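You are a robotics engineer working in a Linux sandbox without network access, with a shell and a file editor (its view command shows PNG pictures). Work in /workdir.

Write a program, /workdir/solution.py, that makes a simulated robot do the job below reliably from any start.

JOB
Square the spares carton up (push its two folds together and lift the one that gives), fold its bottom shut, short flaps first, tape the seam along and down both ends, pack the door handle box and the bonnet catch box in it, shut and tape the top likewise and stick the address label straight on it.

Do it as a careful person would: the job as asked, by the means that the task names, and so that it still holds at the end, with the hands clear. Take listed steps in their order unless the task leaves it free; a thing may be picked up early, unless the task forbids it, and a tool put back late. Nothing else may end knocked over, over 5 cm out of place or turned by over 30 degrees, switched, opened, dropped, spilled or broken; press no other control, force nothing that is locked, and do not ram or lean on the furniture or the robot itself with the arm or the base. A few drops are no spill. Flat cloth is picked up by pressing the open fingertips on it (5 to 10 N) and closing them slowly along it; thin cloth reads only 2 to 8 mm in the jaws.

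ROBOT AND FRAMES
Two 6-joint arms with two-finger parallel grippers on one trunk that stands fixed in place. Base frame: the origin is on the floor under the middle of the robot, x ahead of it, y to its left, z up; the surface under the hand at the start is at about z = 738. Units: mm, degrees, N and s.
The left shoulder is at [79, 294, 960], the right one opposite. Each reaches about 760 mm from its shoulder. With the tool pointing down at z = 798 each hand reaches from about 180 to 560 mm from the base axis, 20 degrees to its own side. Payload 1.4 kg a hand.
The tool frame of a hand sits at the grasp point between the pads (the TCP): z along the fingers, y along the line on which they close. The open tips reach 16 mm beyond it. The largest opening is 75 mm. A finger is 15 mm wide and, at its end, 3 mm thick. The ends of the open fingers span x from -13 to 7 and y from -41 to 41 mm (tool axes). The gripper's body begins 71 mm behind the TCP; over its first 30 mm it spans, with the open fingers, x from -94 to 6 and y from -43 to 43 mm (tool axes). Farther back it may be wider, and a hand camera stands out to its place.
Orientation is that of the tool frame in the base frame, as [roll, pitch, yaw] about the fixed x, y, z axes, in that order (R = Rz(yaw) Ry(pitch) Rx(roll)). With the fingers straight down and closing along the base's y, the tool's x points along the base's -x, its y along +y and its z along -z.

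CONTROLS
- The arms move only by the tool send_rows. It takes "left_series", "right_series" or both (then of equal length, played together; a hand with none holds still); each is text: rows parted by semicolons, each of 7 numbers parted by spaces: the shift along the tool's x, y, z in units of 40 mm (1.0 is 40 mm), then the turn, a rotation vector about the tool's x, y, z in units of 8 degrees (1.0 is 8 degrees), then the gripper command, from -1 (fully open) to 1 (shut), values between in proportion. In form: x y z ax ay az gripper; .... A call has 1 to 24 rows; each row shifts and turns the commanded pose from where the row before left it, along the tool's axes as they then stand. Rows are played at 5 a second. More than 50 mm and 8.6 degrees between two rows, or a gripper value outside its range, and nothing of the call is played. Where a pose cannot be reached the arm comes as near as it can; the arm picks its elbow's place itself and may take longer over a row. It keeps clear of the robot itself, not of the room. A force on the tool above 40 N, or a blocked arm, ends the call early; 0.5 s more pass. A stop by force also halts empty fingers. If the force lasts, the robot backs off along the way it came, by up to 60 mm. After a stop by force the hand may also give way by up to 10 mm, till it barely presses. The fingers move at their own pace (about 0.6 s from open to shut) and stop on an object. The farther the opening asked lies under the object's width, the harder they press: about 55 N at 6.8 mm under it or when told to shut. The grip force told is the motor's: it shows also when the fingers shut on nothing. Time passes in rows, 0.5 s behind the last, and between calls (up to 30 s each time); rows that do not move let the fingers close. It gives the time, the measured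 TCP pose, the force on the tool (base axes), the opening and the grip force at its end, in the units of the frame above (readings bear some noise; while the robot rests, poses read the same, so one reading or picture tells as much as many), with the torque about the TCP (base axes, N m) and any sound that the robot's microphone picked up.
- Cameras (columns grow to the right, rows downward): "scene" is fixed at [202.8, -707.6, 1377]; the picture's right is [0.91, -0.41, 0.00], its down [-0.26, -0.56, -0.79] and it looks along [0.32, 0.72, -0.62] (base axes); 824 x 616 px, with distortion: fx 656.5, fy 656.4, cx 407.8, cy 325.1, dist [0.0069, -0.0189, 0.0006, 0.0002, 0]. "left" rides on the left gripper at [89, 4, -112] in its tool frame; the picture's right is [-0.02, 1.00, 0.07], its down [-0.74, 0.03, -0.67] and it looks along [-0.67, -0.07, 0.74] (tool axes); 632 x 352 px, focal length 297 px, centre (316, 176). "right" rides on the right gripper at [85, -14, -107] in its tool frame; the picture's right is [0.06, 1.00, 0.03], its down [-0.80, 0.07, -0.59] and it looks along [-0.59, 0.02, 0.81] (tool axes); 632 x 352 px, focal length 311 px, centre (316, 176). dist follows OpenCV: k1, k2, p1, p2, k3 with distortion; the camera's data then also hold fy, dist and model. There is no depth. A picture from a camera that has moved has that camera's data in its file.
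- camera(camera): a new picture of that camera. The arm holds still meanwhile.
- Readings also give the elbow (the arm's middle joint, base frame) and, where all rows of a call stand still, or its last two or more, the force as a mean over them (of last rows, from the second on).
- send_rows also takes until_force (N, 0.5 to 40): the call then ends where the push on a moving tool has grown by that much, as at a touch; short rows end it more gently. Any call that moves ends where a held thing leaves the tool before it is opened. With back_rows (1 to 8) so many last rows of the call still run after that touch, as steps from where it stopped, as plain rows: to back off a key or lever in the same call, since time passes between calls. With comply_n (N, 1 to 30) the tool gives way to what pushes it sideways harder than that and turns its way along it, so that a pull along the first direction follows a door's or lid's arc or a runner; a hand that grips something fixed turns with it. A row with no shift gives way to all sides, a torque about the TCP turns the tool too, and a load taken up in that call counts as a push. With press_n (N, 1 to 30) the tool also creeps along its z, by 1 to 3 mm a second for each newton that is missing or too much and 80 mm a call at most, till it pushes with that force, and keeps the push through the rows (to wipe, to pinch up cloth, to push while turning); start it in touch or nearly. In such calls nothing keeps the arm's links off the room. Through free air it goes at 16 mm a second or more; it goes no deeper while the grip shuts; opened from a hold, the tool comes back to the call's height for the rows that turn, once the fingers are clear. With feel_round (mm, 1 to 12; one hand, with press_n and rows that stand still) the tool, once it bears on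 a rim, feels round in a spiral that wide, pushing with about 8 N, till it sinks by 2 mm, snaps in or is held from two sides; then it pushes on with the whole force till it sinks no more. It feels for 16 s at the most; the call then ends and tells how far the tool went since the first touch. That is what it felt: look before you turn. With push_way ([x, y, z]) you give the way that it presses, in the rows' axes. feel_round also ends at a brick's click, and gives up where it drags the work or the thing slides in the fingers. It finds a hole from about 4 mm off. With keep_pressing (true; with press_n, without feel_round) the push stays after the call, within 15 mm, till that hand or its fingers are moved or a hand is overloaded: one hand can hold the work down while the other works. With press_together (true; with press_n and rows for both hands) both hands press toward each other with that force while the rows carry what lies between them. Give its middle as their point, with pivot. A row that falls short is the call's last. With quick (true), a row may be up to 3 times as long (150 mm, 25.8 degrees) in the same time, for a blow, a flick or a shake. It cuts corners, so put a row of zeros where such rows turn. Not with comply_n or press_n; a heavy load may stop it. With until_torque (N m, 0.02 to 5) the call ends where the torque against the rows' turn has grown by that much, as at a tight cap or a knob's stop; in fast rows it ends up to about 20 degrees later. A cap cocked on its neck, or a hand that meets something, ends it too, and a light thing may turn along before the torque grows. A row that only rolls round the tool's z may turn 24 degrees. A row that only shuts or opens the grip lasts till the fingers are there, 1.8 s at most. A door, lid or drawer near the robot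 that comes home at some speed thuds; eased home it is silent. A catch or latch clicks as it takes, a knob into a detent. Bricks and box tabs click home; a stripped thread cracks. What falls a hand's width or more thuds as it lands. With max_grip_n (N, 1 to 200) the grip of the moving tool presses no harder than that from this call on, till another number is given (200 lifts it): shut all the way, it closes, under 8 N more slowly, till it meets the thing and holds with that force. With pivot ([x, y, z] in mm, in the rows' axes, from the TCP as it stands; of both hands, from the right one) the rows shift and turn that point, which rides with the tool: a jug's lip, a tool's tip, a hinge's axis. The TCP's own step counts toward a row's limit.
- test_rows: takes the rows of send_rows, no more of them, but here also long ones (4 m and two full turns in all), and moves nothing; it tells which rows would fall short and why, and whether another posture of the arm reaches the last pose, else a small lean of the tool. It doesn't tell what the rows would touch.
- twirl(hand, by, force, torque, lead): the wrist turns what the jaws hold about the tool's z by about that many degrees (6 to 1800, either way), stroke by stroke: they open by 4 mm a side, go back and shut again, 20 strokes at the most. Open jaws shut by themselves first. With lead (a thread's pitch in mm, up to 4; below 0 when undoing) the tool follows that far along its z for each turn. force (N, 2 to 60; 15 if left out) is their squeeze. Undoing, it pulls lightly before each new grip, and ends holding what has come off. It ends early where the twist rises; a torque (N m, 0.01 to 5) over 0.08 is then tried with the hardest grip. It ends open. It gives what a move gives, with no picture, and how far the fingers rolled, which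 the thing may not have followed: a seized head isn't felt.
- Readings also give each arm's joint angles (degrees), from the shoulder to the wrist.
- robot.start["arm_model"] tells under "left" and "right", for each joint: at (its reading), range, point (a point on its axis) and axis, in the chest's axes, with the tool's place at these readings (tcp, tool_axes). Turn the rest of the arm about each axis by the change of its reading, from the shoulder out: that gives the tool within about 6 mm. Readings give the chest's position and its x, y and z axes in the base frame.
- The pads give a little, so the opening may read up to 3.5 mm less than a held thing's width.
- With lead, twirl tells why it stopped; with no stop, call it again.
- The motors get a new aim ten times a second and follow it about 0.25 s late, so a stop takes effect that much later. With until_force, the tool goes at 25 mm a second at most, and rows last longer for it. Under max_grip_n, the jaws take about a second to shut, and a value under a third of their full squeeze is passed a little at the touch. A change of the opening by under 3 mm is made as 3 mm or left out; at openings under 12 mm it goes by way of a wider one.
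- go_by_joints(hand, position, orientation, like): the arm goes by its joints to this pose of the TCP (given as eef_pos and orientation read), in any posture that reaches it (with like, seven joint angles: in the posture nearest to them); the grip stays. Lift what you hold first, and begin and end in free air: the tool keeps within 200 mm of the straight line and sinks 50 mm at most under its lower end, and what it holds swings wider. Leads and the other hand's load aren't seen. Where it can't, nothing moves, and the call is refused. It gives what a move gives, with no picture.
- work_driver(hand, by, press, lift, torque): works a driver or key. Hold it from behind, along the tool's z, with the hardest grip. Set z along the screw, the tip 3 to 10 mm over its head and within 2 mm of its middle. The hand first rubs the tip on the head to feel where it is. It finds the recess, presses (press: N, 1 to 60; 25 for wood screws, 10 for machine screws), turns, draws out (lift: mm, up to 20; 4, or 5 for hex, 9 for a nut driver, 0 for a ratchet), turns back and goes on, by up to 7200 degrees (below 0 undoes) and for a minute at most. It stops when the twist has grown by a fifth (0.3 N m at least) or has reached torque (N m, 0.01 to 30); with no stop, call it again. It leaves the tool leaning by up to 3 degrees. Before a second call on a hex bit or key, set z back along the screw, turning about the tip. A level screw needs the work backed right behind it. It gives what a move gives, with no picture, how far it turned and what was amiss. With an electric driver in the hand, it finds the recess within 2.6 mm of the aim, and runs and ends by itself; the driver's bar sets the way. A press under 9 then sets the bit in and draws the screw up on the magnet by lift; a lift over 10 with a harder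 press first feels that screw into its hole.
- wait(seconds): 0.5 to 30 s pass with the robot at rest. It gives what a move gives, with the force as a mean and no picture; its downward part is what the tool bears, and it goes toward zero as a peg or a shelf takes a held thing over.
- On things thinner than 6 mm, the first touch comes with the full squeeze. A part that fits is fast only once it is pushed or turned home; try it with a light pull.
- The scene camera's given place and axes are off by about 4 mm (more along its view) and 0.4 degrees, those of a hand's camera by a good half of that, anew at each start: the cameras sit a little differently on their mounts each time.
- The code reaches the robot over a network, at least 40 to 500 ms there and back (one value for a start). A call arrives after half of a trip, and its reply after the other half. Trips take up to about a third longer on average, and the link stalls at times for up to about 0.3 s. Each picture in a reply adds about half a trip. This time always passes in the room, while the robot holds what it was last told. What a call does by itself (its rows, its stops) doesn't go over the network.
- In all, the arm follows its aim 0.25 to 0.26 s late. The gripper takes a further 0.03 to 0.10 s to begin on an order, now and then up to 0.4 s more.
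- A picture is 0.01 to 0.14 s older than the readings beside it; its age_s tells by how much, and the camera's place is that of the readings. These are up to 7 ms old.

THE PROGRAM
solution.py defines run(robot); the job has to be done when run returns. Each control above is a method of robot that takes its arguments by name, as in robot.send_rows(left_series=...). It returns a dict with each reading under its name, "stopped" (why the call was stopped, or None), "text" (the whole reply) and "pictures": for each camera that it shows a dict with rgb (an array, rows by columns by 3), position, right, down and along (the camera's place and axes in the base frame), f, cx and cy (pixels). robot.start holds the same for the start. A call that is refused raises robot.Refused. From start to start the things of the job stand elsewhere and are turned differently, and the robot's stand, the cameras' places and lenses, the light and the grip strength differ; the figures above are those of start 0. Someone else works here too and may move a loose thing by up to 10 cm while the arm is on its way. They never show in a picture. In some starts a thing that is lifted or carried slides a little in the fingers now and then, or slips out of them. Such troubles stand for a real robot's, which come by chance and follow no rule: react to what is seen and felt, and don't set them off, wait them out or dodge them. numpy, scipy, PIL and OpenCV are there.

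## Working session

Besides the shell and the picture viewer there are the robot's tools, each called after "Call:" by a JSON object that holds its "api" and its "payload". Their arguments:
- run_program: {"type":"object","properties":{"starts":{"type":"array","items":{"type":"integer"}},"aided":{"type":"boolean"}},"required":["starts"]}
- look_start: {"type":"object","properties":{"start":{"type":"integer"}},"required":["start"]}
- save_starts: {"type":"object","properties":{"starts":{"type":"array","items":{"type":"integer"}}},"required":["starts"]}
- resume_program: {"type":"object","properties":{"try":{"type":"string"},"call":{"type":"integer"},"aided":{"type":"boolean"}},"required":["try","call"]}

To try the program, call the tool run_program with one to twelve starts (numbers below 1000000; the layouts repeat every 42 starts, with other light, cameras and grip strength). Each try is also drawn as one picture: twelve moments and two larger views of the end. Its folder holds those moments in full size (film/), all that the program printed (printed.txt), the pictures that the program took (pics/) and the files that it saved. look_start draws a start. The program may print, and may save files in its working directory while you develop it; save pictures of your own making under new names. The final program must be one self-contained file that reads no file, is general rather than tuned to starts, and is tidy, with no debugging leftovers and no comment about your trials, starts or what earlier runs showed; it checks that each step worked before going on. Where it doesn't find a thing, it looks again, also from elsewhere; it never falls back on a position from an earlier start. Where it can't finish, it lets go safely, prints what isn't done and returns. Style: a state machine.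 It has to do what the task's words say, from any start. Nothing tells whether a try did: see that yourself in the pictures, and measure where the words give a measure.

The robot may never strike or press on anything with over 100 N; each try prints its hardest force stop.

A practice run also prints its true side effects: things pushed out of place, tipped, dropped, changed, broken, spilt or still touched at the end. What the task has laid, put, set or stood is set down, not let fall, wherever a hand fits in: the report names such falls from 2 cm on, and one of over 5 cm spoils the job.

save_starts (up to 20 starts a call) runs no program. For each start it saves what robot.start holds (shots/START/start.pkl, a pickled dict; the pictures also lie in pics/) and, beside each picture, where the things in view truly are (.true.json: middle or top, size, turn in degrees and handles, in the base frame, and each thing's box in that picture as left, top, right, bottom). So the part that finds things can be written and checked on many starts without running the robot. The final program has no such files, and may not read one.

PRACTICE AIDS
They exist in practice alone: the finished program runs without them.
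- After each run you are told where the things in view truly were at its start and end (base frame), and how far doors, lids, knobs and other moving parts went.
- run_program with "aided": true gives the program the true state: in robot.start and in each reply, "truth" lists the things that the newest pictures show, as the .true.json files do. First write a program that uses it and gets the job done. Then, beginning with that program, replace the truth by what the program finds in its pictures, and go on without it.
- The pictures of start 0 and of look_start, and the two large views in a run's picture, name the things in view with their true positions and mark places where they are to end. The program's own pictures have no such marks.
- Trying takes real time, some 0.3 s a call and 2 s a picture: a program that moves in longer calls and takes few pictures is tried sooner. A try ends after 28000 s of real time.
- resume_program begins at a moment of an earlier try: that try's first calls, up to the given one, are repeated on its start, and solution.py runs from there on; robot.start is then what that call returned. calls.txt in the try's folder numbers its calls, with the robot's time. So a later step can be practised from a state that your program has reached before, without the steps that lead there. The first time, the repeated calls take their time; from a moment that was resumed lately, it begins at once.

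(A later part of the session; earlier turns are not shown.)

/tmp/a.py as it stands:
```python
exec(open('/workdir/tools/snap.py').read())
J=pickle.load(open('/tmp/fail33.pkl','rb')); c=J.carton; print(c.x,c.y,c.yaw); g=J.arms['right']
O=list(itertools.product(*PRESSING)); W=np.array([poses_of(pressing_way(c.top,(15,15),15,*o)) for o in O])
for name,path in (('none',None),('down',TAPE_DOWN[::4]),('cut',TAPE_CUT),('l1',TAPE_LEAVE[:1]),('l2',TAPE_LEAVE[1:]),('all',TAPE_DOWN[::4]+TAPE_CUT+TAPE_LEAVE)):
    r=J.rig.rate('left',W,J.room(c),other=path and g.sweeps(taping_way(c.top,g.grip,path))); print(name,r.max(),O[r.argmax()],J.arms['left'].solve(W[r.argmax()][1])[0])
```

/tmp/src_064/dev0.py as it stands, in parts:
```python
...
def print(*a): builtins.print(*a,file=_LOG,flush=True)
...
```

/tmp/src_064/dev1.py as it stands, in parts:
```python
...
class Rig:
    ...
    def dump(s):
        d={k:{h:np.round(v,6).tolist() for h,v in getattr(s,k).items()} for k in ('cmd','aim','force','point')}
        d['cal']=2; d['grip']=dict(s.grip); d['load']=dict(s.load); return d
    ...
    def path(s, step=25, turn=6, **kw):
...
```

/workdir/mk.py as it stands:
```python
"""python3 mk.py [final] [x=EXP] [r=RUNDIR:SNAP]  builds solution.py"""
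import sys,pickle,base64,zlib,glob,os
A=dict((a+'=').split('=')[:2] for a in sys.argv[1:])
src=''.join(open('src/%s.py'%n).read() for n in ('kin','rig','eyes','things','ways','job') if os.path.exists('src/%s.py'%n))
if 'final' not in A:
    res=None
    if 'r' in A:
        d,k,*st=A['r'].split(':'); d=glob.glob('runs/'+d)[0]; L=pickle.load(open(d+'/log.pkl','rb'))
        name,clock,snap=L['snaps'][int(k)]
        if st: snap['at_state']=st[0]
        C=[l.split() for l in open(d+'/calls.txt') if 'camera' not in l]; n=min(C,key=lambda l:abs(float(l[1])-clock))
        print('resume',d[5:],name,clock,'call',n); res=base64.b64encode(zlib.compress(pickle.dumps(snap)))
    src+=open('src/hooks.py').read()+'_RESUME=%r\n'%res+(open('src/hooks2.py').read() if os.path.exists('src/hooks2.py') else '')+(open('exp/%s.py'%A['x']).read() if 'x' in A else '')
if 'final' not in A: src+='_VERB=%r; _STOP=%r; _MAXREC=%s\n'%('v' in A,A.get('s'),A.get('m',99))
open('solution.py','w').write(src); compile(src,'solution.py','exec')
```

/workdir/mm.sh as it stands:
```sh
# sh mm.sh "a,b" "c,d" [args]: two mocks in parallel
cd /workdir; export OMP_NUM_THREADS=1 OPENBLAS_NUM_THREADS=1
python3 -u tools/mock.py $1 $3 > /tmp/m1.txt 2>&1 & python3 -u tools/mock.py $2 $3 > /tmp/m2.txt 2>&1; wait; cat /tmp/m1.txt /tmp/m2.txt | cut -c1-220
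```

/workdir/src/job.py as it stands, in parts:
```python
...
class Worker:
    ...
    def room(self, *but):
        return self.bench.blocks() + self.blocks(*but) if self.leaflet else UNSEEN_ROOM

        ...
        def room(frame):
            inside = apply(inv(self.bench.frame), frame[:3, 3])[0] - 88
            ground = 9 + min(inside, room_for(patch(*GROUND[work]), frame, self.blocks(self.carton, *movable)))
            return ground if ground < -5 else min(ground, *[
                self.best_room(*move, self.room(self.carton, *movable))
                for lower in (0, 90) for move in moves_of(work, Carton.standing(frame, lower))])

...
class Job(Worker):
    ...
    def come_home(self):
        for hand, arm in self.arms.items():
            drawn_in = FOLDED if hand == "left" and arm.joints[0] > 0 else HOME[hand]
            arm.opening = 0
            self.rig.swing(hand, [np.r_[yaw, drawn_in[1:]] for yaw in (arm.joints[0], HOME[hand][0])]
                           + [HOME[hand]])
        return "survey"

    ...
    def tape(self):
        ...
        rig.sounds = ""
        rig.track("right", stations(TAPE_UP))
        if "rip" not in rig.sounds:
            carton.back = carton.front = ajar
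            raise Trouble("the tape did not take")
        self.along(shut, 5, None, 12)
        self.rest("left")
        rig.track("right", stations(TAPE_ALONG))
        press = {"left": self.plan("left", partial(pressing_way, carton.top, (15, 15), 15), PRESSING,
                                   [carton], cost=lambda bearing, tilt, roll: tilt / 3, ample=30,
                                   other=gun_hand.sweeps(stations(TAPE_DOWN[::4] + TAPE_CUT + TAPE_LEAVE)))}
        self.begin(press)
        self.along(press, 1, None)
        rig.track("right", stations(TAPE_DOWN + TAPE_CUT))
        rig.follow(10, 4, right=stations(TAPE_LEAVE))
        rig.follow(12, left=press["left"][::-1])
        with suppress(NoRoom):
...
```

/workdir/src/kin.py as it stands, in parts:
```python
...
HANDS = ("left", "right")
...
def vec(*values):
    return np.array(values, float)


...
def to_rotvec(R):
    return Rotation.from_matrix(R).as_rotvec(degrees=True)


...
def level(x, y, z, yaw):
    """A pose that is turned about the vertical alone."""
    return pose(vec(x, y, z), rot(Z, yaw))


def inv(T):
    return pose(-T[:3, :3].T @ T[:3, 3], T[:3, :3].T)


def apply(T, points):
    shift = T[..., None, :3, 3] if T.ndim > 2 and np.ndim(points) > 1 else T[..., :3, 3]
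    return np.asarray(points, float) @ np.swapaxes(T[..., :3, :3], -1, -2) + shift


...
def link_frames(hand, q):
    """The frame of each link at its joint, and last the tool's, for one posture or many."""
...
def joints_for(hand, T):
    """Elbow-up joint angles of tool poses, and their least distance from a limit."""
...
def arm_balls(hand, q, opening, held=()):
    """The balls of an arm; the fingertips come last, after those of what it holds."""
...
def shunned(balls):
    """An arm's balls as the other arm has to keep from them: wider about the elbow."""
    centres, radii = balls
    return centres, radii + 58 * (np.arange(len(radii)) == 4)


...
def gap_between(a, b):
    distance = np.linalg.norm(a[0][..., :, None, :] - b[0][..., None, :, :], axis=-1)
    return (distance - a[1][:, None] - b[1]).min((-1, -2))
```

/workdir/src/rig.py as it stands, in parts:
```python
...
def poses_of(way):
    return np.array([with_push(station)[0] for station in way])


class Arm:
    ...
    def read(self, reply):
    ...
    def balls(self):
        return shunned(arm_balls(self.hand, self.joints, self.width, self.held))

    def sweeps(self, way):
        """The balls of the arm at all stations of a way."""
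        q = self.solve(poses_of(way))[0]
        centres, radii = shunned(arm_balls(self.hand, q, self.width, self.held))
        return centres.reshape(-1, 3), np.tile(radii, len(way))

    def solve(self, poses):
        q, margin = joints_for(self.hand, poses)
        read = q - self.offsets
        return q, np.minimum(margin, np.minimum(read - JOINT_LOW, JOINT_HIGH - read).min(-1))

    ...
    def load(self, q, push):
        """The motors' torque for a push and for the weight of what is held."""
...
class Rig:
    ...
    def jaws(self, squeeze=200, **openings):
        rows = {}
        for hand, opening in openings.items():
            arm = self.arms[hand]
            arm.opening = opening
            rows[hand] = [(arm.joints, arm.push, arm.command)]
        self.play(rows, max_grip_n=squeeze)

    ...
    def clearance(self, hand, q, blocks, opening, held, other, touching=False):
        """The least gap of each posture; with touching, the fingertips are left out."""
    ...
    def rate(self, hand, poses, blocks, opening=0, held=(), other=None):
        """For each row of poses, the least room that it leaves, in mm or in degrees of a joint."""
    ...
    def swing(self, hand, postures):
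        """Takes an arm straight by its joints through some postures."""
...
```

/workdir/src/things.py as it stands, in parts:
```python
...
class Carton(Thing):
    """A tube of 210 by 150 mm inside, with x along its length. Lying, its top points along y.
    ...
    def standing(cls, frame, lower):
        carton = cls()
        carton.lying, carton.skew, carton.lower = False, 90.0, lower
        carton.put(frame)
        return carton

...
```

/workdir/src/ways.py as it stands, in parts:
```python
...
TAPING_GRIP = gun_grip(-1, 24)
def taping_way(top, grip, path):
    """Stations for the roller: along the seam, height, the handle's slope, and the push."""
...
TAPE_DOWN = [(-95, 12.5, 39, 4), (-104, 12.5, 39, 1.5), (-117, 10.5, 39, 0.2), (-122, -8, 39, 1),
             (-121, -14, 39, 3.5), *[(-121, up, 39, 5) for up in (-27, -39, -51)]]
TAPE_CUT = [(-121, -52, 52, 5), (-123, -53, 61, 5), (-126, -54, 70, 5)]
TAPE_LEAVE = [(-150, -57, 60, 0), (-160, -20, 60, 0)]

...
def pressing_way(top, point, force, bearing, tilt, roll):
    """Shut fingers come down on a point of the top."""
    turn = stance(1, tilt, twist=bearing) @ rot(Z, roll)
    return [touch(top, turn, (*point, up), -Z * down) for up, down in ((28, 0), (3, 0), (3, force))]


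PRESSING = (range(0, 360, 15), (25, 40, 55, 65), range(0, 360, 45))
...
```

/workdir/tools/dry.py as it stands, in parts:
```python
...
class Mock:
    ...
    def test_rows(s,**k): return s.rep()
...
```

```bash
cd /workdir && sed -i 's/radii + 58 \*/radii + 48 */' src/kin.py && sed -i 's/(-160, -20, 60, 0)/(-156, -20, 52, 0)/' src/ways.py && python3 /tmp/a.py | tail -5; sh mm.sh 33 21; python3 mk.py m=3
```

```text
down 0.008867202995531898 (30, 65, 225) [-30.5  48.8  66.6  31.8 -59.8   8.3]
cut 9.055838930791367 (45, 65, 225) [-31.7  37.1  90.5   2.4 -48.9 -12.7]
l1 11.832872661822421 (45, 65, 270) [-34.3  31.8  97.   -0.6 -46.9  29.9]
l2 2.813592897894438 (30, 40, 135) [-32.   55.8  47.6  61.3 -37.4 -69.1]
all 0.008867202995531898 (30, 65, 225) [-30.5  48.8  66.6  31.8 -59.8   8.3]
33 FAIL tape 9 NoRoom('the left hand finds no free way') tape:667 begin:131 travel:105 travel:328
21 ok None t1328 calls 599 pics 105 cpu 52 lay_outs 2
```

```bash
cd /workdir && cat > exp/x3.py <<'E'
def _main(job):
    job.come_home(); job.rig.jaws(right=22); rs=np.random.RandomState(1); out=[]; A=job.arms
    def gap(a,b): return gap_between(arm_balls('left',a,0),arm_balls('right',b,22))
    O=list(itertools.product(range(0,120,15),*PRESSING[1:])); path=TAPE_DOWN+TAPE_CUT+TAPE_LEAVE
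    job.rig.swing('right',[vec(50,-10,120,10,-40,-20)])
    while len(out)<200:
        c=Carton.standing(level(rs.uniform(395,450),rs.uniform(-160,-80),rs.uniform(728,748),-43),rs.choice([0,90]))
        ql,m=joints_for('left',poses_of(pressing_way(c.top,(15,15),15,*O[rs.randint(len(O))]))[1]); qr,m2=joints_for('right',poses_of(taping_way(c.top,TAPING_GRIP,[path[rs.randint(len(path))]]))[0])
        if min(m,m2)<2 or not 25<gap(ql,qr)<75: continue
        Q={'left':np.array([ql+vec(k,0,0,0,0,0) for k in (30,*np.arange(11,-12,-1)*1.5)]),'right':np.array([qr]*24)}; S={}
        for h in HANDS:
            c=A[h].command; rows=[]
            for T in link_frames(h,Q[h])[-1]:
                D=inv(c)@T; c=T; rows.append(' '.join('%.4f'%x for x in [*D[:3,3]/40,*to_rotvec(D[:3,:3])/8,1 if h=='left' else .41]))
            S[h+'_series']=';'.join(rows)
        try: out.append((Q,job.rig.robot.test_rows(**S)['text']))
        except Exception as e: out.append((Q,'REF '+str(e)))
    pickle.dump(out,open('probe.pkl','wb'))
E
python3 mk.py x=x3
```

```text
(no output)
```

Call:
{"api": "run_program", "payload": {"starts": [13], "aided": true}}

```text
start 13: the program ran to its end; ended at 30 s after 204 calls; force stops 0; side effects: none; picture: runs/067_start13/film.png
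truly, at the start (base frame, mm): spares carton middle [394.0, -155.0, 740.0], turned -100.0 degrees; door handle box middle [347.0, 103.0, 755.0], turned -130.0 degrees; spares carton inside top [350.0, -148.0, 817.0], turned -100.0 degrees; bonnet catch box middle [358.0, 258.0, 756.0], turned 29.0 degrees; address label middle [545.0, 205.0, 814.0], turned -101.0 degrees; spares carton left bottom flap middle [316.0, -111.0, 747.0], turned to 0.0 degrees (shut 90.0, open 0.0); spares carton front bottom flap middle [307.0, -140.0, 740.0], turned to 0.0 degrees (shut 90.0, open 0.0); label feeder middle [571.0, 199.0, 776.0], turned -101.0 degrees; spares carton left wall middle [399.0, -126.0, 747.0], turned to 2.0 degrees (shut 90.0, open 0.0); spares carton back bottom flap middle [281.0, -288.0, 749.0], turned to 0.0 degrees (shut 90.0, open 0.0); spares carton right bottom flap middle [280.0, -318.0, 743.0], turned to -0.0 degrees (shut 90.0, open 0.0); spares carton back wall middle [368.0, -303.0, 749.0], turned to 178.0 degrees (shut 90.0, open 0.0); spares carton left top flap middle [483.0, -140.0, 747.0], turned to 0.0 degrees (shut 90.0, open 0.0); spares carton front top flap middle [482.0, -171.0, 740.0], turned to 0.0 degrees (shut 90.0, open 0.0); spares carton right wall middle [363.0, -333.0, 743.0], turned to 2.0 degrees (shut 90.0, open 0.0); spares carton back top flap middle [456.0, -318.0, 749.0], turned to 0.0 degrees (shut 90.0, open 0.0)
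truly, at the end (base frame, mm): spares carton middle [394.0, -155.0, 740.0], turned -100.0 degrees; door handle box middle [347.0, 103.0, 755.0], turned -130.0 degrees; spares carton inside top [350.0, -148.0, 817.0], turned -100.0 degrees; bonnet catch box middle [358.0, 258.0, 756.0], turned 29.0 degrees; address label middle [545.0, 205.0, 814.0], turned -101.0 degrees; spares carton left wall middle [399.0, -126.0, 747.0], turned to 2.0 degrees (shut 90.0, open 0.0); spares carton left bottom flap middle [316.0, -111.0, 747.0], turned to 0.0 degrees (shut 90.0, open 0.0); spares carton left top flap middle [483.0, -140.0, 747.0], turned to 0.0 degrees (shut 90.0, open 0.0); spares carton front bottom flap middle [307.0, -140.0, 740.0], turned to 0.0 degrees (shut 90.0, open 0.0); spares carton front top flap middle [482.0, -171.0, 740.0], turned to 0.0 degrees (shut 90.0, open 0.0); leaflet middle [674.0, -136.0, 871.0], turned -93.0 degrees; spares carton back wall middle [368.0, -303.0, 749.0], turned to 178.0 degrees (shut 90.0, open 0.0); spares carton back bottom flap middle [281.0, -288.0, 749.0], turned to 0.0 degrees (shut 90.0, open 0.0); spares carton back top flap middle [456.0, -318.0, 749.0], turned to 0.0 degrees (shut 90.0, open 0.0); spares carton right wall middle [363.0, -333.0, 743.0], turned to 2.0 degrees (shut 90.0, open 0.0); spares carton right bottom flap middle [280.0, -318.0, 743.0], turned to -0.0 degrees (shut 90.0, open 0.0)
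truly, parts that move: spares carton left bottom flap turns from 90 (shut) to 0 (open) degrees: 0 at the start, 0 to 0 on the way, 0 at the end; spares carton front bottom flap turns from 90 (shut) to 0 (open) degrees: 0 at the start, 0 to 0 on the way, 0 at the end; spares carton left wall turns from 90 (shut) to 0 (open) degrees: 2 at the start, 2 to 2 on the way, 2 at the end; spares carton back bottom flap turns from 90 (shut) to 0 (open) degrees: 0 at the start, 0 to 0 on the way, 0 at the end; spares carton right bottom flap turns from 90 (shut) to 0 (open) degrees: -0 at the start, -0 to -0 on the way, -0 at the end; spares carton back wall turns from 90 (shut) to 0 (open) degrees: 178 at the start, 178 to 178 on the way, 178 at the end; spares carton left top flap turns from 90 (shut) to 0 (open) degrees: 0 at the start, 0 to 0 on the way, 0 at the end; spares carton front top flap turns from 90 (shut) to 0 (open) degrees: 0 at the start, 0 to 0 on the way, 0 at the end
```

```bash
cd /workdir && cat > /tmp/a.py <<'E'
exec(open('/workdir/src/kin.py').read())
import pickle,re
from scipy.optimize import least_squares
np.set_printoptions(precision=0,suppress=True,linewidth=170)
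D=[]
for f in ('067','066'):
  for Q,t in pickle.load(open('/workdir/runs/%s_start13/probe.pkl'%f,'rb')):
    m=[int(x) for x in re.findall(r'\(row (\d+): the arm would meet the other arm',t)]
    if m and min(m)>3: k=min(m)-1; D.append([(Q[h][k]+Q[h][k-1])/2 for h in HANDS])
  print(len(D))
  if f=='067': n=len(D)
D=np.array(D); B=[arm_balls('left',D[:,0],0),arm_balls('right',D[:,1],22)]
g=gap_between(*map(shunned,B))-15; print(np.percentile(g[:n],(0,5,25,50,75,95,100)),np.percentile(g[n:],(0,5,25,50,75,95,100)))
E=link_frames('left',D[:n,0])[2]; T=link_frames('right',D[:n,1])[-1]
def res(p):
    c=apply(E,(p[0],0,p[1])); pts=apply(T,np.linspace((p[3],0,p[4]),(p[5],0,p[6]),12))
    return np.linalg.norm(pts-c[:,None],axis=-1).min(1)-p[2]
s=least_squares(res,[40,30,120,-80,-50,0,0],loss='soft_l1',f_scale=3); print(s.x,np.percentile(res(s.x),(0,5,25,50,75,95,100)))
E
python3 /tmp/a.py
```

```text
140
260
[-49. -37. -26. -19. -11.  -3.  -1.] [-52. -31. -23. -17. -12.  -4.   6.]
[  13.  129.  247.   -4. -149.   89. -138.] [-30. -15.  -6.   0.   8.  19.  34.]
```

```bash
cd /workdir; cat > /tmp/a.py <<'E'
exec(open('/workdir/tools/snap.py').read())
J=pickle.load(open('/tmp/fail33.pkl','rb')); c=J.carton; print(c.x,c.y,c.yaw); g=J.arms['right']
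O=list(itertools.product(*PRESSING)); path=TAPE_DOWN[::4]+TAPE_CUT+TAPE_LEAVE
for lower in (0,90):
  c.lower=lower
  for pt in ((15,15),(-10,15),(40,15),(15,40),(-15,40),(-40,45)):
    W=np.array([poses_of(pressing_way(c.top,pt,15,*o)) for o in O])
    r=J.rig.rate('left',W,J.room(c),other=g.sweeps(taping_way(c.top,g.grip,path))); print(lower,pt,r.max().round(),O[r.argmax()],J.arms['left'].solve(W[r.argmax()][1])[0])
E
python3 /tmp/a.py
```

```text
412.0 -100.0 -43.0
0 (15, 15) 0.0 (30, 65, 225) [-30.5  48.8  66.6  31.8 -59.8   8.3]
0 (-10, 15) 3.0 (30, 65, 225) [-29.9  43.   76.8  28.4 -60.2   9.4]
0 (40, 15) 2.0 (30, 65, 225) [-31.1  55.8  53.9  36.7 -59.5   7.3]
0 (15, 40) 2.0 (30, 65, 270) [-29.2  43.4  73.3  32.3 -60.5  55.5]
0 (-15, 40) 5.0 (45, 65, 270) [-30.4  27.1 103.7   0.3 -50.   33.7]
0 (-40, 45) 3.0 (30, 55, 270) [-29.6  33.4  83.3  41.1 -51.7  62.5]
90 (15, 15) 11.0 (30, 55, 270) [-34.6  48.1  75.9  28.2 -49.6  55.4]
90 (-10, 15) 8.0 (30, 55, 225) [-32.1  49.6  75.3  30.1 -50.7  13.8]
90 (40, 15) 11.0 (45, 40, 135) [-33.6  52.7  71.4  29.9 -31.5 -88.1]
90 (15, 40) 15.0 (45, 40, 225) [-34.4  51.1  65.6  36.8 -31.1   1.1]
90 (-15, 40) 14.0 (30, 40, 225) [-33.3  53.1  60.8  49.9 -37.1  19.2]
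90 (-40, 45) 10.0 (15, 40, 225) [-32.5  58.8  49.4  68.  -39.9  39.2]
```

```bash
cd /workdir && sed -i 's/carton.top, (15, 15), 15)/carton.top, (0, 32), 15)/' src/job.py && sh mm.sh 33,15 18,5 s=turn; cat > /tmp/a.py <<'E'
exec(open('/workdir/tools/snap.py').read())
J=pickle.load(open('/tmp/fail33.pkl','rb')); a=J.arms['left']; print(a.joints,J.rig.clearance('left',a.joints,J.room(),0,(),J.arms['right'].balls()),J.arms['right'].joints)
E
python3 /tmp/a.py
```

```text
33 ok turn t615 calls 272 pics 45 cpu 62 lay_outs 2
15 ok turn t576 calls 254 pics 44 cpu 23 lay_outs 2
18 ok turn t523 calls 223 pics 39 cpu 21 lay_outs 2
5 ok turn t538 calls 233 pics 42 cpu 26 lay_outs 2
[-35. -38. 108.  85.   0.   0.] 20.42307551809745 [ 82.7  -4.8 117.3   2.5 -51.8 -32.4]
```

```bash
cd /workdir && python3 mk.py m=3
```

```text
(no output)
```

Call:
{"api": "run_program", "payload": {"starts": [1,3,5,12,33,10], "aided": true}}

```text
start 1: the program ran to its end; ended at 926 s after 477 calls; force stops 1, the hardest at 43 N; side effects: none; picture: runs/068_start1/film.png
truly, at the start (base frame, mm): spares carton middle [415.0, -253.0, 740.0], turned -87.0 degrees; door handle box middle [530.0, -107.0, 757.0], turned -27.0 degrees; spares carton inside top [370.0, -255.0, 817.0], turned -87.0 degrees; bonnet catch box middle [306.0, -69.0, 758.0], turned 122.0 degrees; address label middle [583.0, 36.0, 813.0], turned -76.0 degrees; spares carton left bottom flap middle [328.0, -227.0, 746.0], turned to 0.0 degrees (shut 90.0, open 0.0); spares carton front bottom flap middle [326.0, -258.0, 740.0], turned to 0.0 degrees (shut 90.0, open 0.0); spares carton left wall middle [413.0, -223.0, 746.0], turned to 2.0 degrees (shut 90.0, open 0.0); spares carton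 back bottom flap middle [335.0, -407.0, 749.0], turned to 0.0 degrees (shut 90.0, open 0.0); spares carton back wall middle [423.0, -402.0, 749.0], turned to 178.0 degrees (shut 90.0, open 0.0); spares carton left top flap middle [498.0, -218.0, 746.0], turned to 0.0 degrees (shut 90.0, open 0.0); spares carton front top flap middle [503.0, -248.0, 740.0], turned to 0.0 degrees (shut 90.0, open 0.0); spares carton back top flap middle [512.0, -397.0, 749.0], turned to 0.0 degrees (shut 90.0, open 0.0)
truly, at the end (base frame, mm): spares carton middle [371.0, -156.0, 865.0], turned -42.0 degrees; door handle box middle [430.0, 80.0, 757.0], turned -20.0 degrees; spares carton inside top [422.0, -99.0, 909.0], turned -42.0 degrees; bonnet catch box middle [311.0, 58.0, 758.0], turned 120.0 degrees; address label middle [583.0, 36.0, 813.0], turned -76.0 degrees; spares carton left bottom flap middle [373.0, -56.0, 912.0], turned to 89.4 degrees (shut 90.0, open 0.0); spares carton front bottom flap middle [391.0, -133.0, 938.0], turned to 53.1 degrees (shut 90.0, open 0.0); spares carton back bottom flap middle [458.0, -69.0, 938.0], turned to 53.1 degrees (shut 90.0, open 0.0); spares carton left wall middle [346.0, -29.0, 865.0], turned to 87.4 degrees (shut 90.0, open 0.0); blue tape gun middle [469.0, -701.0, 767.0], turned 19.0 degrees; spares carton right bottom flap middle [477.0, -146.0, 911.0], turned to 91.0 degrees (shut 90.0, open 0.0); spares carton back wall middle [479.0, -46.0, 865.0], turned to 92.6 degrees (shut 90.0, open 0.0); spares carton left top flap middle [346.0, -29.0, 780.0], turned to 1.1 degrees (shut 90.0, open 0.0); spares carton front top flap middle [371.0, -155.0, 776.0], turned to 0.4 degrees (shut 90.0, open 0.0); spares carton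 right top flap middle [504.0, -173.0, 780.0], turned to -0.0 degrees (shut 90.0, open 0.0); label feeder middle [608.0, 42.0, 776.0], turned -76.0 degrees
truly, parts that move: spares carton left bottom flap turns from 90 (shut) to 0 (open) degrees: 0 at the start, -15.1 to 148.9 on the way, 89.4 at the end; spares carton front bottom flap turns from 90 (shut) to 0 (open) degrees: 0 at the start, -14.5 to 90.3 on the way, 53.1 at the end; spares carton left wall turns from 90 (shut) to 0 (open) degrees: 2 at the start, 2 to 135 on the way, 87.4 at the end; spares carton back bottom flap turns from 90 (shut) to 0 (open) degrees: 0 at the start, -19.1 to 90.3 on the way, 53.1 at the end; spares carton back wall turns from 90 (shut) to 0 (open) degrees: 178 at the start, 45 to 178 on the way, 92.6 at the end; spares carton left top flap turns from 90 (shut) to 0 (open) degrees: 0 at the start, 0 to 2.6 on the way, 1.1 at the end; spares carton front top flap turns from 90 (shut) to 0 (open) degrees: 0 at the start, -2.2 to 4.2 on the way, 0.4 at the end; spares carton back top flap turns from 90 (shut) to 0 (open) degrees: 0 at the start, -2.1 to 3.5 on the way, 1.4 at the end

start 3: the program ran to its end; ended at 2001 s after 948 calls; force stops 0; side effects: none; picture: runs/068_start3/film.png
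truly, at the start (base frame, mm): spares carton middle [381.0, -39.0, 739.0], turned -112.0 degrees; door handle box middle [287.0, 253.0, 756.0], turned 96.0 degrees; spares carton inside top [340.0, -22.0, 816.0], turned -112.0 degrees; bonnet catch box middle [206.0, 245.0, 757.0], turned 88.0 degrees; address label middle [490.0, 152.0, 812.0], turned -86.0 degrees; spares carton front bottom flap middle [299.0, -6.0, 739.0], turned to 0.0 degrees (shut 90.0, open 0.0); spares carton left bottom flap middle [313.0, 21.0, 745.0], turned to 0.0 degrees (shut 90.0, open 0.0); spares carton back bottom flap middle [243.0, -145.0, 748.0], turned to 0.0 degrees (shut 90.0, open 0.0); spares carton left wall middle [392.0, -11.0, 745.0], turned to 2.0 degrees (shut 90.0, open 0.0); spares carton right bottom flap middle [236.0, -175.0, 742.0], turned to -0.0 degrees (shut 90.0, open 0.0); spares carton back wall middle [326.0, -178.0, 748.0], turned to 178.0 degrees (shut 90.0, open 0.0); label feeder middle [516.0, 154.0, 775.0], turned -86.0 degrees; spares carton right wall middle [314.0, -206.0, 742.0], turned to 2.0 degrees (shut 90.0, open 0.0); spares carton left top flap middle [471.0, -42.0, 745.0], turned to 0.0 degrees (shut 90.0, open 0.0); spares carton front top flap middle [464.0, -72.0, 739.0], turned to 0.0 degrees (shut 90.0, open 0.0); spares carton back top flap middle [408.0, -211.0, 748.0], turned to 0.0 degrees (shut 90.0, open 0.0)
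truly, at the end (base frame, mm): spares carton middle [470.0, -57.0, 790.0], turned -47.0 degrees; address label middle [442.0, -88.0, 843.0], turned -136.0 degrees; spares carton back top flap middle [389.0, -140.0, 840.0], turned to 90.2 degrees (shut 90.0, open 0.0); spares carton back wall middle [361.0, -166.0, 790.0], turned to 91.7 degrees (shut 90.0, open 0.0); blue tape gun middle [359.0, -475.0, 766.0], turned 42.0 degrees; spares carton left top flap middle [369.0, -61.0, 836.0], turned to 90.0 degrees (shut 90.0, open 0.0); spares carton right top flap middle [462.0, -162.0, 836.0], turned to 90.0 degrees (shut 90.0, open 0.0); spares carton left wall middle [342.0, -34.0, 790.0], turned to 88.3 degrees (shut 90.0, open 0.0); spares carton front top flap middle [442.0, -84.0, 840.0], turned to 90.3 degrees (shut 90.0, open 0.0); spares carton back bottom flap middle [389.0, -140.0, 739.0], turned to 90.0 degrees (shut 90.0, open 0.0); spares carton right wall middle [489.0, -189.0, 790.0], turned to 88.3 degrees (shut 90.0, open 0.0)
truly, parts that move: spares carton front bottom flap turns from 90 (shut) to 0 (open) degrees: 0 at the start, -16.5 to 90.4 on the way, 90 at the end; spares carton left bottom flap turns from 90 (shut) to 0 (open) degrees: 0 at the start, -15 to 150.7 on the way, 89.7 at the end; spares carton back bottom flap turns from 90 (shut) to 0 (open) degrees: 0 at the start, -19.4 to 90.3 on the way, 90 at the end; spares carton left wall turns from 90 (shut) to 0 (open) degrees: 2 at the start, 2 to 135 on the way, 88.3 at the end; spares carton right bottom flap turns from 90 (shut) to 0 (open) degrees: -0 at the start, -19.8 to 144.7 on the way, 89.7 at the end; spares carton back wall turns from 90 (shut) to 0 (open) degrees: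 178 at the start, 45 to 178 on the way, 91.7 at the end; spares carton right wall turns from 90 (shut) to 0 (open) degrees: 2 at the start, 2 to 135 on the way, 88.3 at the end; spares carton left top flap turns from 90 (shut) to 0 (open) degrees: 0 at the start, -14.5 to 134.4 on the way, 90 at the end

start 5: the program ran to its end; ended at 1995 s after 933 calls; force stops 0; side effects: none; picture: runs/068_start5/film.png
truly, at the start (base frame, mm): spares carton middle [501.0, -174.0, 742.0], turned -65.0 degrees; door handle box middle [384.0, 77.0, 757.0], turned 174.0 degrees; spares carton inside top [461.0, -192.0, 819.0], turned -65.0 degrees; bonnet catch box middle [334.0, 220.0, 758.0], turned 84.0 degrees; address label middle [542.0, 123.0, 816.0], turned -60.0 degrees; spares carton left bottom flap middle [412.0, -181.0, 749.0], turned to 0.0 degrees (shut 90.0, open 0.0); spares carton front bottom flap middle [421.0, -210.0, 742.0], turned to 0.0 degrees (shut 90.0, open 0.0); spares carton left wall middle [489.0, -146.0, 749.0], turned to 2.0 degrees (shut 90.0, open 0.0); spares carton back bottom flap middle [483.0, -347.0, 751.0], turned to 0.0 degrees (shut 90.0, open 0.0); spares carton right bottom flap middle [499.0, -373.0, 745.0], turned to -0.0 degrees (shut 90.0, open 0.0); spares carton back wall middle [564.0, -310.0, 751.0], turned to 178.0 degrees (shut 90.0, open 0.0); spares carton left top flap middle [566.0, -111.0, 749.0], turned to 0.0 degrees (shut 90.0, open 0.0); spares carton front top flap middle [582.0, -137.0, 742.0], turned to 0.0 degrees (shut 90.0, open 0.0); label feeder middle [565.0, 136.0, 778.0], turned -60.0 degrees; spares carton back top flap middle [645.0, -273.0, 751.0], turned to 0.0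 degrees (shut 90.0, open 0.0); blue tape gun middle [560.0, -498.0, 769.0], turned 24.0 degrees
truly, at the end (base frame, mm): spares carton middle [501.0, -96.0, 793.0], turned -41.0 degrees; address label middle [471.0, -129.0, 846.0], turned -134.0 degrees; spares carton back top flap middle [428.0, -185.0, 843.0], turned to 90.2 degrees (shut 90.0, open 0.0); spares carton back wall middle [403.0, -214.0, 793.0], turned to 91.7 degrees (shut 90.0, open 0.0); spares carton left top flap middle [401.0, -108.0, 840.0], turned to 90.0 degrees (shut 90.0, open 0.0); spares carton right top flap middle [503.0, -201.0, 840.0], turned to 89.9 degrees (shut 90.0, open 0.0); spares carton left wall middle [372.0, -84.0, 793.0], turned to 88.3 degrees (shut 90.0, open 0.0); spares carton front top flap middle [476.0, -124.0, 844.0], turned to 89.9 degrees (shut 90.0, open 0.0); spares carton right wall middle [532.0, -225.0, 793.0], turned to 88.3 degrees (shut 90.0, open 0.0)
truly, parts that move: spares carton left bottom flap turns from 90 (shut) to 0 (open) degrees: 0 at the start, -15.4 to 150.5 on the way, 89.7 at the end; spares carton front bottom flap turns from 90 (shut) to 0 (open) degrees: 0 at the start, -13.8 to 90.3 on the way, 90 at the end; spares carton left wall turns from 90 (shut) to 0 (open) degrees: 2 at the start, 2 to 135 on the way, 88.3 at the end; spares carton back bottom flap turns from 90 (shut) to 0 (open) degrees: 0 at the start, -18.1 to 90.3 on the way, 90 at the end; spares carton right bottom flap turns from 90 (shut) to 0 (open) degrees: -0 at the start, -20.9 to 143.7 on the way, 89.7 at the end; spares carton back wall turns from 90 (shut) to 0 (open) degrees: 178 at the start, 45 to 178 on the way, 91.7 at the end; spares carton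 left top flap turns from 90 (shut) to 0 (open) degrees: 0 at the start, -15.7 to 149.5 on the way, 90 at the end; spares carton front top flap turns from 90 (shut) to 0 (open) degrees: 0 at the start, 0 to 90.3 on the way, 89.9 at the end

start 12: the program ran to its end; ended at 502 s after 351 calls; force stops 0; side effects: none; picture: runs/068_start12/film.png
truly, at the start (base frame, mm): spares carton middle [335.0, -171.0, 744.0], turned -123.0 degrees; door handle box middle [697.0, 36.0, 762.0], turned -107.0 degrees; spares carton inside top [298.0, -147.0, 821.0], turned -123.0 degrees; bonnet catch box middle [459.0, 1.0, 763.0], turned 107.0 degrees; address label middle [679.0, -119.0, 818.0], turned -146.0 degrees; spares carton left wall middle [352.0, -146.0, 751.0], turned to 2.0 degrees (shut 90.0, open 0.0); spares carton left top flap middle [423.0, -193.0, 751.0], turned to 0.0 degrees (shut 90.0, open 0.0); spares carton front top flap middle [410.0, -220.0, 744.0], turned to 0.0 degrees (shut 90.0, open 0.0); spares carton back wall middle [253.0, -296.0, 753.0], turned to 178.0 degrees (shut 90.0, open 0.0); spares carton left bottom flap middle [281.0, -99.0, 751.0], turned to 0.0 degrees (shut 90.0, open 0.0); spares carton front bottom flap middle [261.0, -122.0, 744.0], turned to 0.0 degrees (shut 90.0, open 0.0); spares carton back top flap middle [327.0, -345.0, 753.0], turned to 0.0 degrees (shut 90.0, open 0.0); spares carton back bottom flap middle [179.0, -247.0, 753.0], turned to 0.0 degrees (shut 90.0, open 0.0); spares carton right top flap middle [307.0, -368.0, 747.0], turned to -0.0 degrees (shut 90.0, open 0.0); blue tape gun middle [188.0, -523.0, 771.0], turned -12.0 degrees; label feeder middle [693.0, -141.0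, 780.0], turned -146.0 degrees
truly, at the end (base frame, mm): door handle box middle [697.0, 36.0, 762.0], turned -107.0 degrees; spares carton inside top [403.0, -20.0, 821.0], turned -116.0 degrees; bonnet catch box middle [545.0, 86.0, 763.0], turned 106.0 degrees; address label middle [679.0, -119.0, 818.0], turned -146.0 degrees; spares carton left wall middle [456.0, -12.0, 751.0], turned to 2.0 degrees (shut 90.0, open 0.0); spares carton left bottom flap middle [379.0, 24.0, 751.0], turned to 0.2 degrees (shut 90.0, open 0.0); spares carton front bottom flap middle [363.0, -1.0, 744.0], turned to 0.0 degrees (shut 90.0, open 0.0); spares carton left top flap middle [533.0, -49.0, 751.0], turned to 0.2 degrees (shut 90.0, open 0.0); spares carton front top flap middle [523.0, -78.0, 744.0], turned to -0.0 degrees (shut 90.0, open 0.0); spares carton right top flap middle [442.0, -239.0, 747.0], turned to -0.1 degrees (shut 90.0, open 0.0); spares carton right wall middle [365.0, -202.0, 747.0], turned to 2.0 degrees (shut 90.0, open 0.0); spares carton back top flap middle [458.0, -213.0, 753.0], turned to 0.6 degrees (shut 90.0, open 0.0); spares carton back wall middle [378.0, -175.0, 753.0], turned to 178.0 degrees (shut 90.0, open 0.0); spares carton right bottom flap middle [289.0, -165.0, 747.0], turned to 0.0 degrees (shut 90.0, open 0.0); blue tape gun middle [188.0, -523.0, 771.0], turned -12.0 degrees; spares carton back bottom flap middle [298.0, -136.0, 753.0], turned to 0.4 degrees (shut 90.0, open 0.0)
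truly, parts that move: spares carton left wall turns from 90 (shut) to 0 (open) degrees: 2 at the start, 2 to 2 on the way, 2 at the end; spares carton left top flap turns from 90 (shut) to 0 (open) degrees: 0 at the start, 0 to 0.2 on the way, 0.2 at the end; spares carton front top flap turns from 90 (shut) to 0 (open) degrees: 0 at the start, 0 to 0 on the way, -0 at the end; spares carton back wall turns from 90 (shut) to 0 (open) degrees: 178 at the start, 178 to 178 on the way, 178 at the end; spares carton left bottom flap turns from 90 (shut) to 0 (open) degrees: 0 at the start, 0 to 0.2 on the way, 0.2 at the end; spares carton front bottom flap turns from 90 (shut) to 0 (open) degrees: 0 at the start, 0 to 0 on the way, 0 at the end; spares carton back top flap turns from 90 (shut) to 0 (open) degrees: 0 at the start, 0 to 0.6 on the way, 0.6 at the end; spares carton back bottom flap turns from 90 (shut) to 0 (open) degrees: 0 at the start, 0 to 0.4 on the way, 0.4 at the end

start 33: the program ran to its end; ended at 607 s after 392 calls; force stops 0; side effects: none; picture: runs/068_start33/film.png
truly, at the start (base frame, mm): spares carton middle [436.0, -344.0, 741.0], turned -112.0 degrees; door handle box middle [466.0, -35.0, 756.0], turned 105.0 degrees; spares carton inside top [394.0, -327.0, 817.0], turned -112.0 degrees; bonnet catch box middle [356.0, -81.0, 757.0], turned -127.0 degrees; address label middle [592.0, -21.0, 814.0], turned -120.0 degrees; spares carton front bottom flap middle [353.0, -311.0, 741.0], turned to 0.0 degrees (shut 90.0, open 0.0); spares carton back bottom flap middle [298.0, -450.0, 750.0], turned to 0.0 degrees (shut 90.0, open 0.0); spares carton left bottom flap middle [368.0, -284.0, 747.0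], turned to 0.0 degrees (shut 90.0, open 0.0); spares carton back wall middle [380.0, -483.0, 750.0], turned to 178.0 degrees (shut 90.0, open 0.0); spares carton left wall middle [447.0, -316.0, 747.0], turned to 2.0 degrees (shut 90.0, open 0.0); spares carton left top flap middle [526.0, -347.0, 747.0], turned to 0.0 degrees (shut 90.0, open 0.0); spares carton front top flap middle [518.0, -377.0, 741.0], turned to 0.0 degrees (shut 90.0, open 0.0); spares carton back top flap middle [463.0, -516.0, 750.0], turned to 0.0 degrees (shut 90.0, open 0.0); leaflet middle [728.0, -367.0, 872.0], turned -104.0 degrees; blue tape gun middle [507.0, -679.0, 768.0], turned -11.0 degrees
truly, at the end (base frame, mm): spares carton middle [398.0, -245.0, 741.0], turned -99.0 degrees; door handle box middle [495.0, 84.0, 756.0], turned 81.0 degrees; spares carton inside top [354.0, -238.0, 817.0], turned -99.0 degrees; bonnet catch box middle [377.0, 72.0, 757.0], turned -119.0 degrees; address label middle [592.0, -21.0, 814.0], turned -120.0 degrees; spares carton back bottom flap middle [287.0, -380.0, 750.0], turned to 0.0 degrees (shut 90.0, open 0.0); spares carton front bottom flap middle [310.0, -232.0, 741.0], turned to 0.0 degrees (shut 90.0, open 0.0); spares carton left bottom flap middle [318.0, -202.0, 747.0], turned to 0.0 degrees (shut 90.0, open 0.0); spares carton back wall middle [374.0, -394.0, 750.0], turned to 178.0 degrees (shut 90.0, open 0.0); spares carton left wall middle [402.0, -216.0, 747.0], turned to 2.0 degrees (shut 90.0, open 0.0); spares carton back top flap middle [462.0, -407.0, 750.0], turned to 0.0 degrees (shut 90.0, open 0.0); spares carton front top flap middle [485.0, -259.0, 741.0], turned to 0.0 degrees (shut 90.0, open 0.0); spares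 carton left top flap middle [486.0, -229.0, 747.0], turned to 0.0 degrees (shut 90.0, open 0.0)
truly, parts that move: spares carton front bottom flap turns from 90 (shut) to 0 (open) degrees: 0 at the start, 0 to 0 on the way, 0 at the end; spares carton back bottom flap turns from 90 (shut) to 0 (open) degrees: 0 at the start, 0 to 0 on the way, 0 at the end; spares carton left bottom flap turns from 90 (shut) to 0 (open) degrees: 0 at the start, 0 to 0 on the way, 0 at the end; spares carton back wall turns from 90 (shut) to 0 (open) degrees: 178 at the start, 178 to 178 on the way, 178 at the end; spares carton left wall turns from 90 (shut) to 0 (open) degrees: 2 at the start, 2 to 2 on the way, 2 at the end; spares carton left top flap turns from 90 (shut) to 0 (open) degrees: 0 at the start, 0 to 0 on the way, 0 at the end; spares carton front top flap turns from 90 (shut) to 0 (open) degrees: 0 at the start, 0 to 0 on the way, 0 at the end; spares carton back top flap turns from 90 (shut) to 0 (open) degrees: 0 at the start, 0 to 0 on the way, 0 at the end

start 10: the program ran to its end; ended at 338 s after 192 calls; force stops 0; side effects: none; picture: runs/068_start10/film.png
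truly, at the start (base frame, mm): door handle box middle [561.0, 186.0, 766.0], turned 98.0 degrees; spares carton inside top [402.0, -194.0, 825.0], turned 111.0 degrees; bonnet catch box middle [414.0, 97.0, 767.0], turned -43.0 degrees; address label middle [650.0, -15.0, 822.0], turned -113.0 degrees; spares carton right bottom flap middle [377.0, -11.0, 751.0], turned to -0.0 degrees (shut 90.0, open 0.0); spares carton left top flap middle [292.0, -268.0, 755.0], turned to 0.0 degrees (shut 90.0, open 0.0); spares carton right wall middle [297.0, -41.0, 751.0], turned to 2.0 degrees (shut 90.0, open 0.0); spares carton back bottom flap middle [391.0, -38.0, 758.0], turned to 0.0 degrees (shut 90.0, open 0.0); spares carton left wall middle [371.0, -238.0, 755.0], turned to 2.0 degrees (shut 90.0, open 0.0); spares carton front top flap middle [278.0, -241.0, 749.0], turned to 0.0 degrees (shut 90.0, open 0.0); spares carton back wall middle [308.0, -70.0, 758.0], turned to 178.0 degrees (shut 90.0, open 0.0); spares carton left bottom flap middle [451.0, -208.0, 755.0], turned to 0.0 degrees (shut 90.0, open 0.0); spares carton front bottom flap middle [444.0, -179.0, 749.0], turned to 0.0 degrees (shut 90.0, open 0.0); spares carton back top flap middle [225.0, -101.0, 758.0], turned to 0.0 degrees (shut 90.0, open 0.0); leaflet middle [522.0, -457.0, 879.0], turned -153.0 degrees; blue tape gun middle [124.0, -514.0, 776.0], turned -16.0 degrees
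truly, at the end (base frame, mm): door handle box middle [561.0, 186.0, 766.0], turned 98.0 degrees; spares carton inside top [402.0, -194.0, 825.0], turned 111.0 degrees; bonnet catch box middle [414.0, 97.0, 767.0], turned -43.0 degrees; address label middle [650.0, -15.0, 822.0], turned -113.0 degrees; spares carton back wall middle [308.0, -70.0, 758.0], turned to 178.0 degrees (shut 90.0, open 0.0); spares carton right wall middle [297.0, -41.0, 751.0], turned to 2.0 degrees (shut 90.0, open 0.0); spares carton back top flap middle [225.0, -101.0, 758.0], turned to 0.0 degrees (shut 90.0, open 0.0); spares carton back bottom flap middle [391.0, -38.0, 758.0], turned to 0.0 degrees (shut 90.0, open 0.0); spares carton front top flap middle [278.0, -241.0, 749.0], turned to 0.0 degrees (shut 90.0, open 0.0); spares carton right bottom flap middle [377.0, -11.0, 751.0], turned to -0.0 degrees (shut 90.0, open 0.0); spares carton left top flap middle [292.0, -268.0, 755.0], turned to 0.0 degrees (shut 90.0, open 0.0); spares carton left wall middle [371.0, -238.0, 755.0], turned to 2.0 degrees (shut 90.0, open 0.0); spares carton front bottom flap middle [444.0, -179.0, 749.0], turned to 0.0 degrees (shut 90.0, open 0.0); spares carton left bottom flap middle [451.0, -208.0, 755.0], turned to 0.0 degrees (shut 90.0, open 0.0); blue tape gun middle [124.0, -514.0, 776.0], turned -16.0 degrees; leaflet middle [522.0, -457.0, 879.0], turned -153.0 degrees
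truly, parts that move: spares carton right bottom flap turns from 90 (shut) to 0 (open) degrees: -0 at the start, -0 to -0 on the way, -0 at the end; spares carton left top flap turns from 90 (shut) to 0 (open) degrees: 0 at the start, 0 to 0 on the way, 0 at the end; spares carton right wall turns from 90 (shut) to 0 (open) degrees: 2 at the start, 2 to 2 on the way, 2 at the end; spares carton back bottom flap turns from 90 (shut) to 0 (open) degrees: 0 at the start, 0 to 0 on the way, 0 at the end; spares carton left wall turns from 90 (shut) to 0 (open) degrees: 2 at the start, 2 to 2 on the way, 2 at the end; spares carton front top flap turns from 90 (shut) to 0 (open) degrees: 0 at the start, 0 to 0 on the way, 0 at the end; spares carton back wall turns from 90 (shut) to 0 (open) degrees: 178 at the start, 178 to 178 on the way, 178 at the end; spares carton left bottom flap turns from 90 (shut) to 0 (open) degrees: 0 at the start, 0 to 0 on the way, 0 at the end
```

```bash
cd /workdir; python3 s.py | cut -c1-200
```

```text
== 068_start1 18:recover t926 snaps
  [4:square t347] square: the fold did not give
  [8:square t435] square: the fold did not give
  [13:fold_short t595] fold_short: stopped in row 13 (right hand): the force on the tool passed its limit at 43 N (the readings are from after the stop); the commanded pose 
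  [17:take_gun t879] take_gun: there is no room to turn the tape gun
  Not done: tape the bottom; pack the door handle box; pack the bonnet catch box; fold the top; tape the top; stick the label on straight; put the tape 
== 068_start10 9:recover t338 snaps
  [2:lay_out t224] lay_out: there is no room to square the carton
  [3:recover t242] see carton #50 (323 -144 110) err [-8 11 0] -2.3 skew 2/2 rblf 0/-0 0/0 0/0 0/0 0.98
  [3:recover t242] see carton #50 (323 -144 110) err [-8 11 0] -2.3 skew 2/2 rblf 0/-0 0/0 0/0 0/0 0.98
  [4:lay_out t258] lay_out: there is no room to square the carton
  [5:recover t273] see carton #53 (321 -145 109) err [-10 10 0] -2.7 skew 2/2 rblf 0/-0 0/0 0/0 0/0 0.98
  [5:recover t273] see carton #53 (321 -145 109) err [-10 10 0] -2.7 skew 2/2 rblf 0/-0 0/0 0/0 0/0 0.98
  [6:lay_out t290] lay_out: there is no room to square the carton
  [7:recover t306] see carton #56 (322 -144 110) err [-9 11 0] -2.2 skew 2/2 rblf 0/-0 0/0 0/0 0/0 0.98
  [7:recover t306] see carton #56 (322 -144 110) err [-9 11 0] -2.2 skew 2/2 rblf 0/-0 0/0 0/0 0/0 0.98
  [8:lay_out t322] lay_out: there is no room to square the carton
  Not done: square the carton; fold the bottom; tape the bottom; pack the door handle box; pack the bonnet catch box; fold the top; tape the top; stick 
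== 068_start12 15:recover t502 snaps
  [4:square t272] square: the fold did not give
  [7:square t354] square: the fold did not give
  [11:square t436] square: the fold did not give
  [14:square t481] square: the fold did not give
  Not done: square the carton; fold the bottom; tape the bottom; pack the door handle box; pack the bonnet catch box; fold the top; tape the top; stick 
== 068_start3 36:clear t1987 snaps 938 1774
  [4:square t321] see carton #61 (334 16 -71) err [-1 -4 -3] 0.1 skew 180/2 rblf 21/0 -18/-0 15/0 3/0 0.99
  [5:stand_up t381] stand_up: the left hand has no room for that
  [6:recover t383] see carton #64 (332 17 -72) err [-3 -3 0] -0.7 skew 2/2 rblf 21/0 -18/-0 15/0 3/0 0.98
  [7:lay_out t404] see carton #67 (332 17 -72) err [-3 -2 0] -0.7 skew 2/2 rblf 21/0 -18/-0 15/0 3/0 0.98
  [7:lay_out t404] see carton #70 (381 -150 -79) err [-4 -3 0] -1.2 skew 2/2 rblf 21/0 -18/-0 15/0 3/0 0.98
  [8:lay_out t443] see carton #73 (381 -150 -79) err [-4 -3 0] -1.0 skew 2/2 rblf 21/0 -18/-0 15/0 3/0 0.98
  [9:square t452] see carton #76 (368 -68 -83) err [-2 2 0] 0.4 skew 88/92 rblf 6/0 6/-0 3/0 -18/1 0.99
  [10:stand_up t512] see carton #79 (370 -71 -83) err [13 -2 0] -0.5 skew 89/90 rblf 3/0 6/-4 0/0 -6/1 0.89
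  [14:tape t842] sight #99 slid 12 swung 1.3 support 486
  tape #104 [16. 16. 18. 21. 31.] top min 54 nan 0 [24. 20. 20. 19. 19.]
  [22:pack t1194] see bonnet #120 (192 253 90) err [0 1 0] -0.0 0.00 NOT FOUND
  [24:pack t1302] ! 1338.9 the right forearm leant on something, up to 5 N
  [24:pack t1302] ! 1340.2 the right forearm leant on something, up to 5 N
  [24:pack t1302] ! 1345.3 the right forearm leant on something, up to 5 N
== 068_start33 15:give_up t594 snaps
  [4:square t349] square: the fold did not give
  [8:square t433] square: the fold did not give
  [12:square t517] square: the fold did not give
  Not done: square the carton; fold the bottom; tape the bottom; pack the door handle box; pack the bonnet catch box; fold the top; tape the top; stick 
== 068_start5 36:clear t1985 snaps 895 1752
  tape #100 [26. 28. 26. 26. 28.] top min 36 nan 0 [44. 48. 40. 35. 34.]
  [25:fold_long t1340] fold_long: the long flaps do not stay down
  tape #158 [19. 23. 34. 36. 39.] top min 28 nan 0 [68. 32. 29. 29. 25.]
  label #166 at [-3. 33.] yaw -2.7 like 0.92
  The carton is packed, taped and labelled.
```

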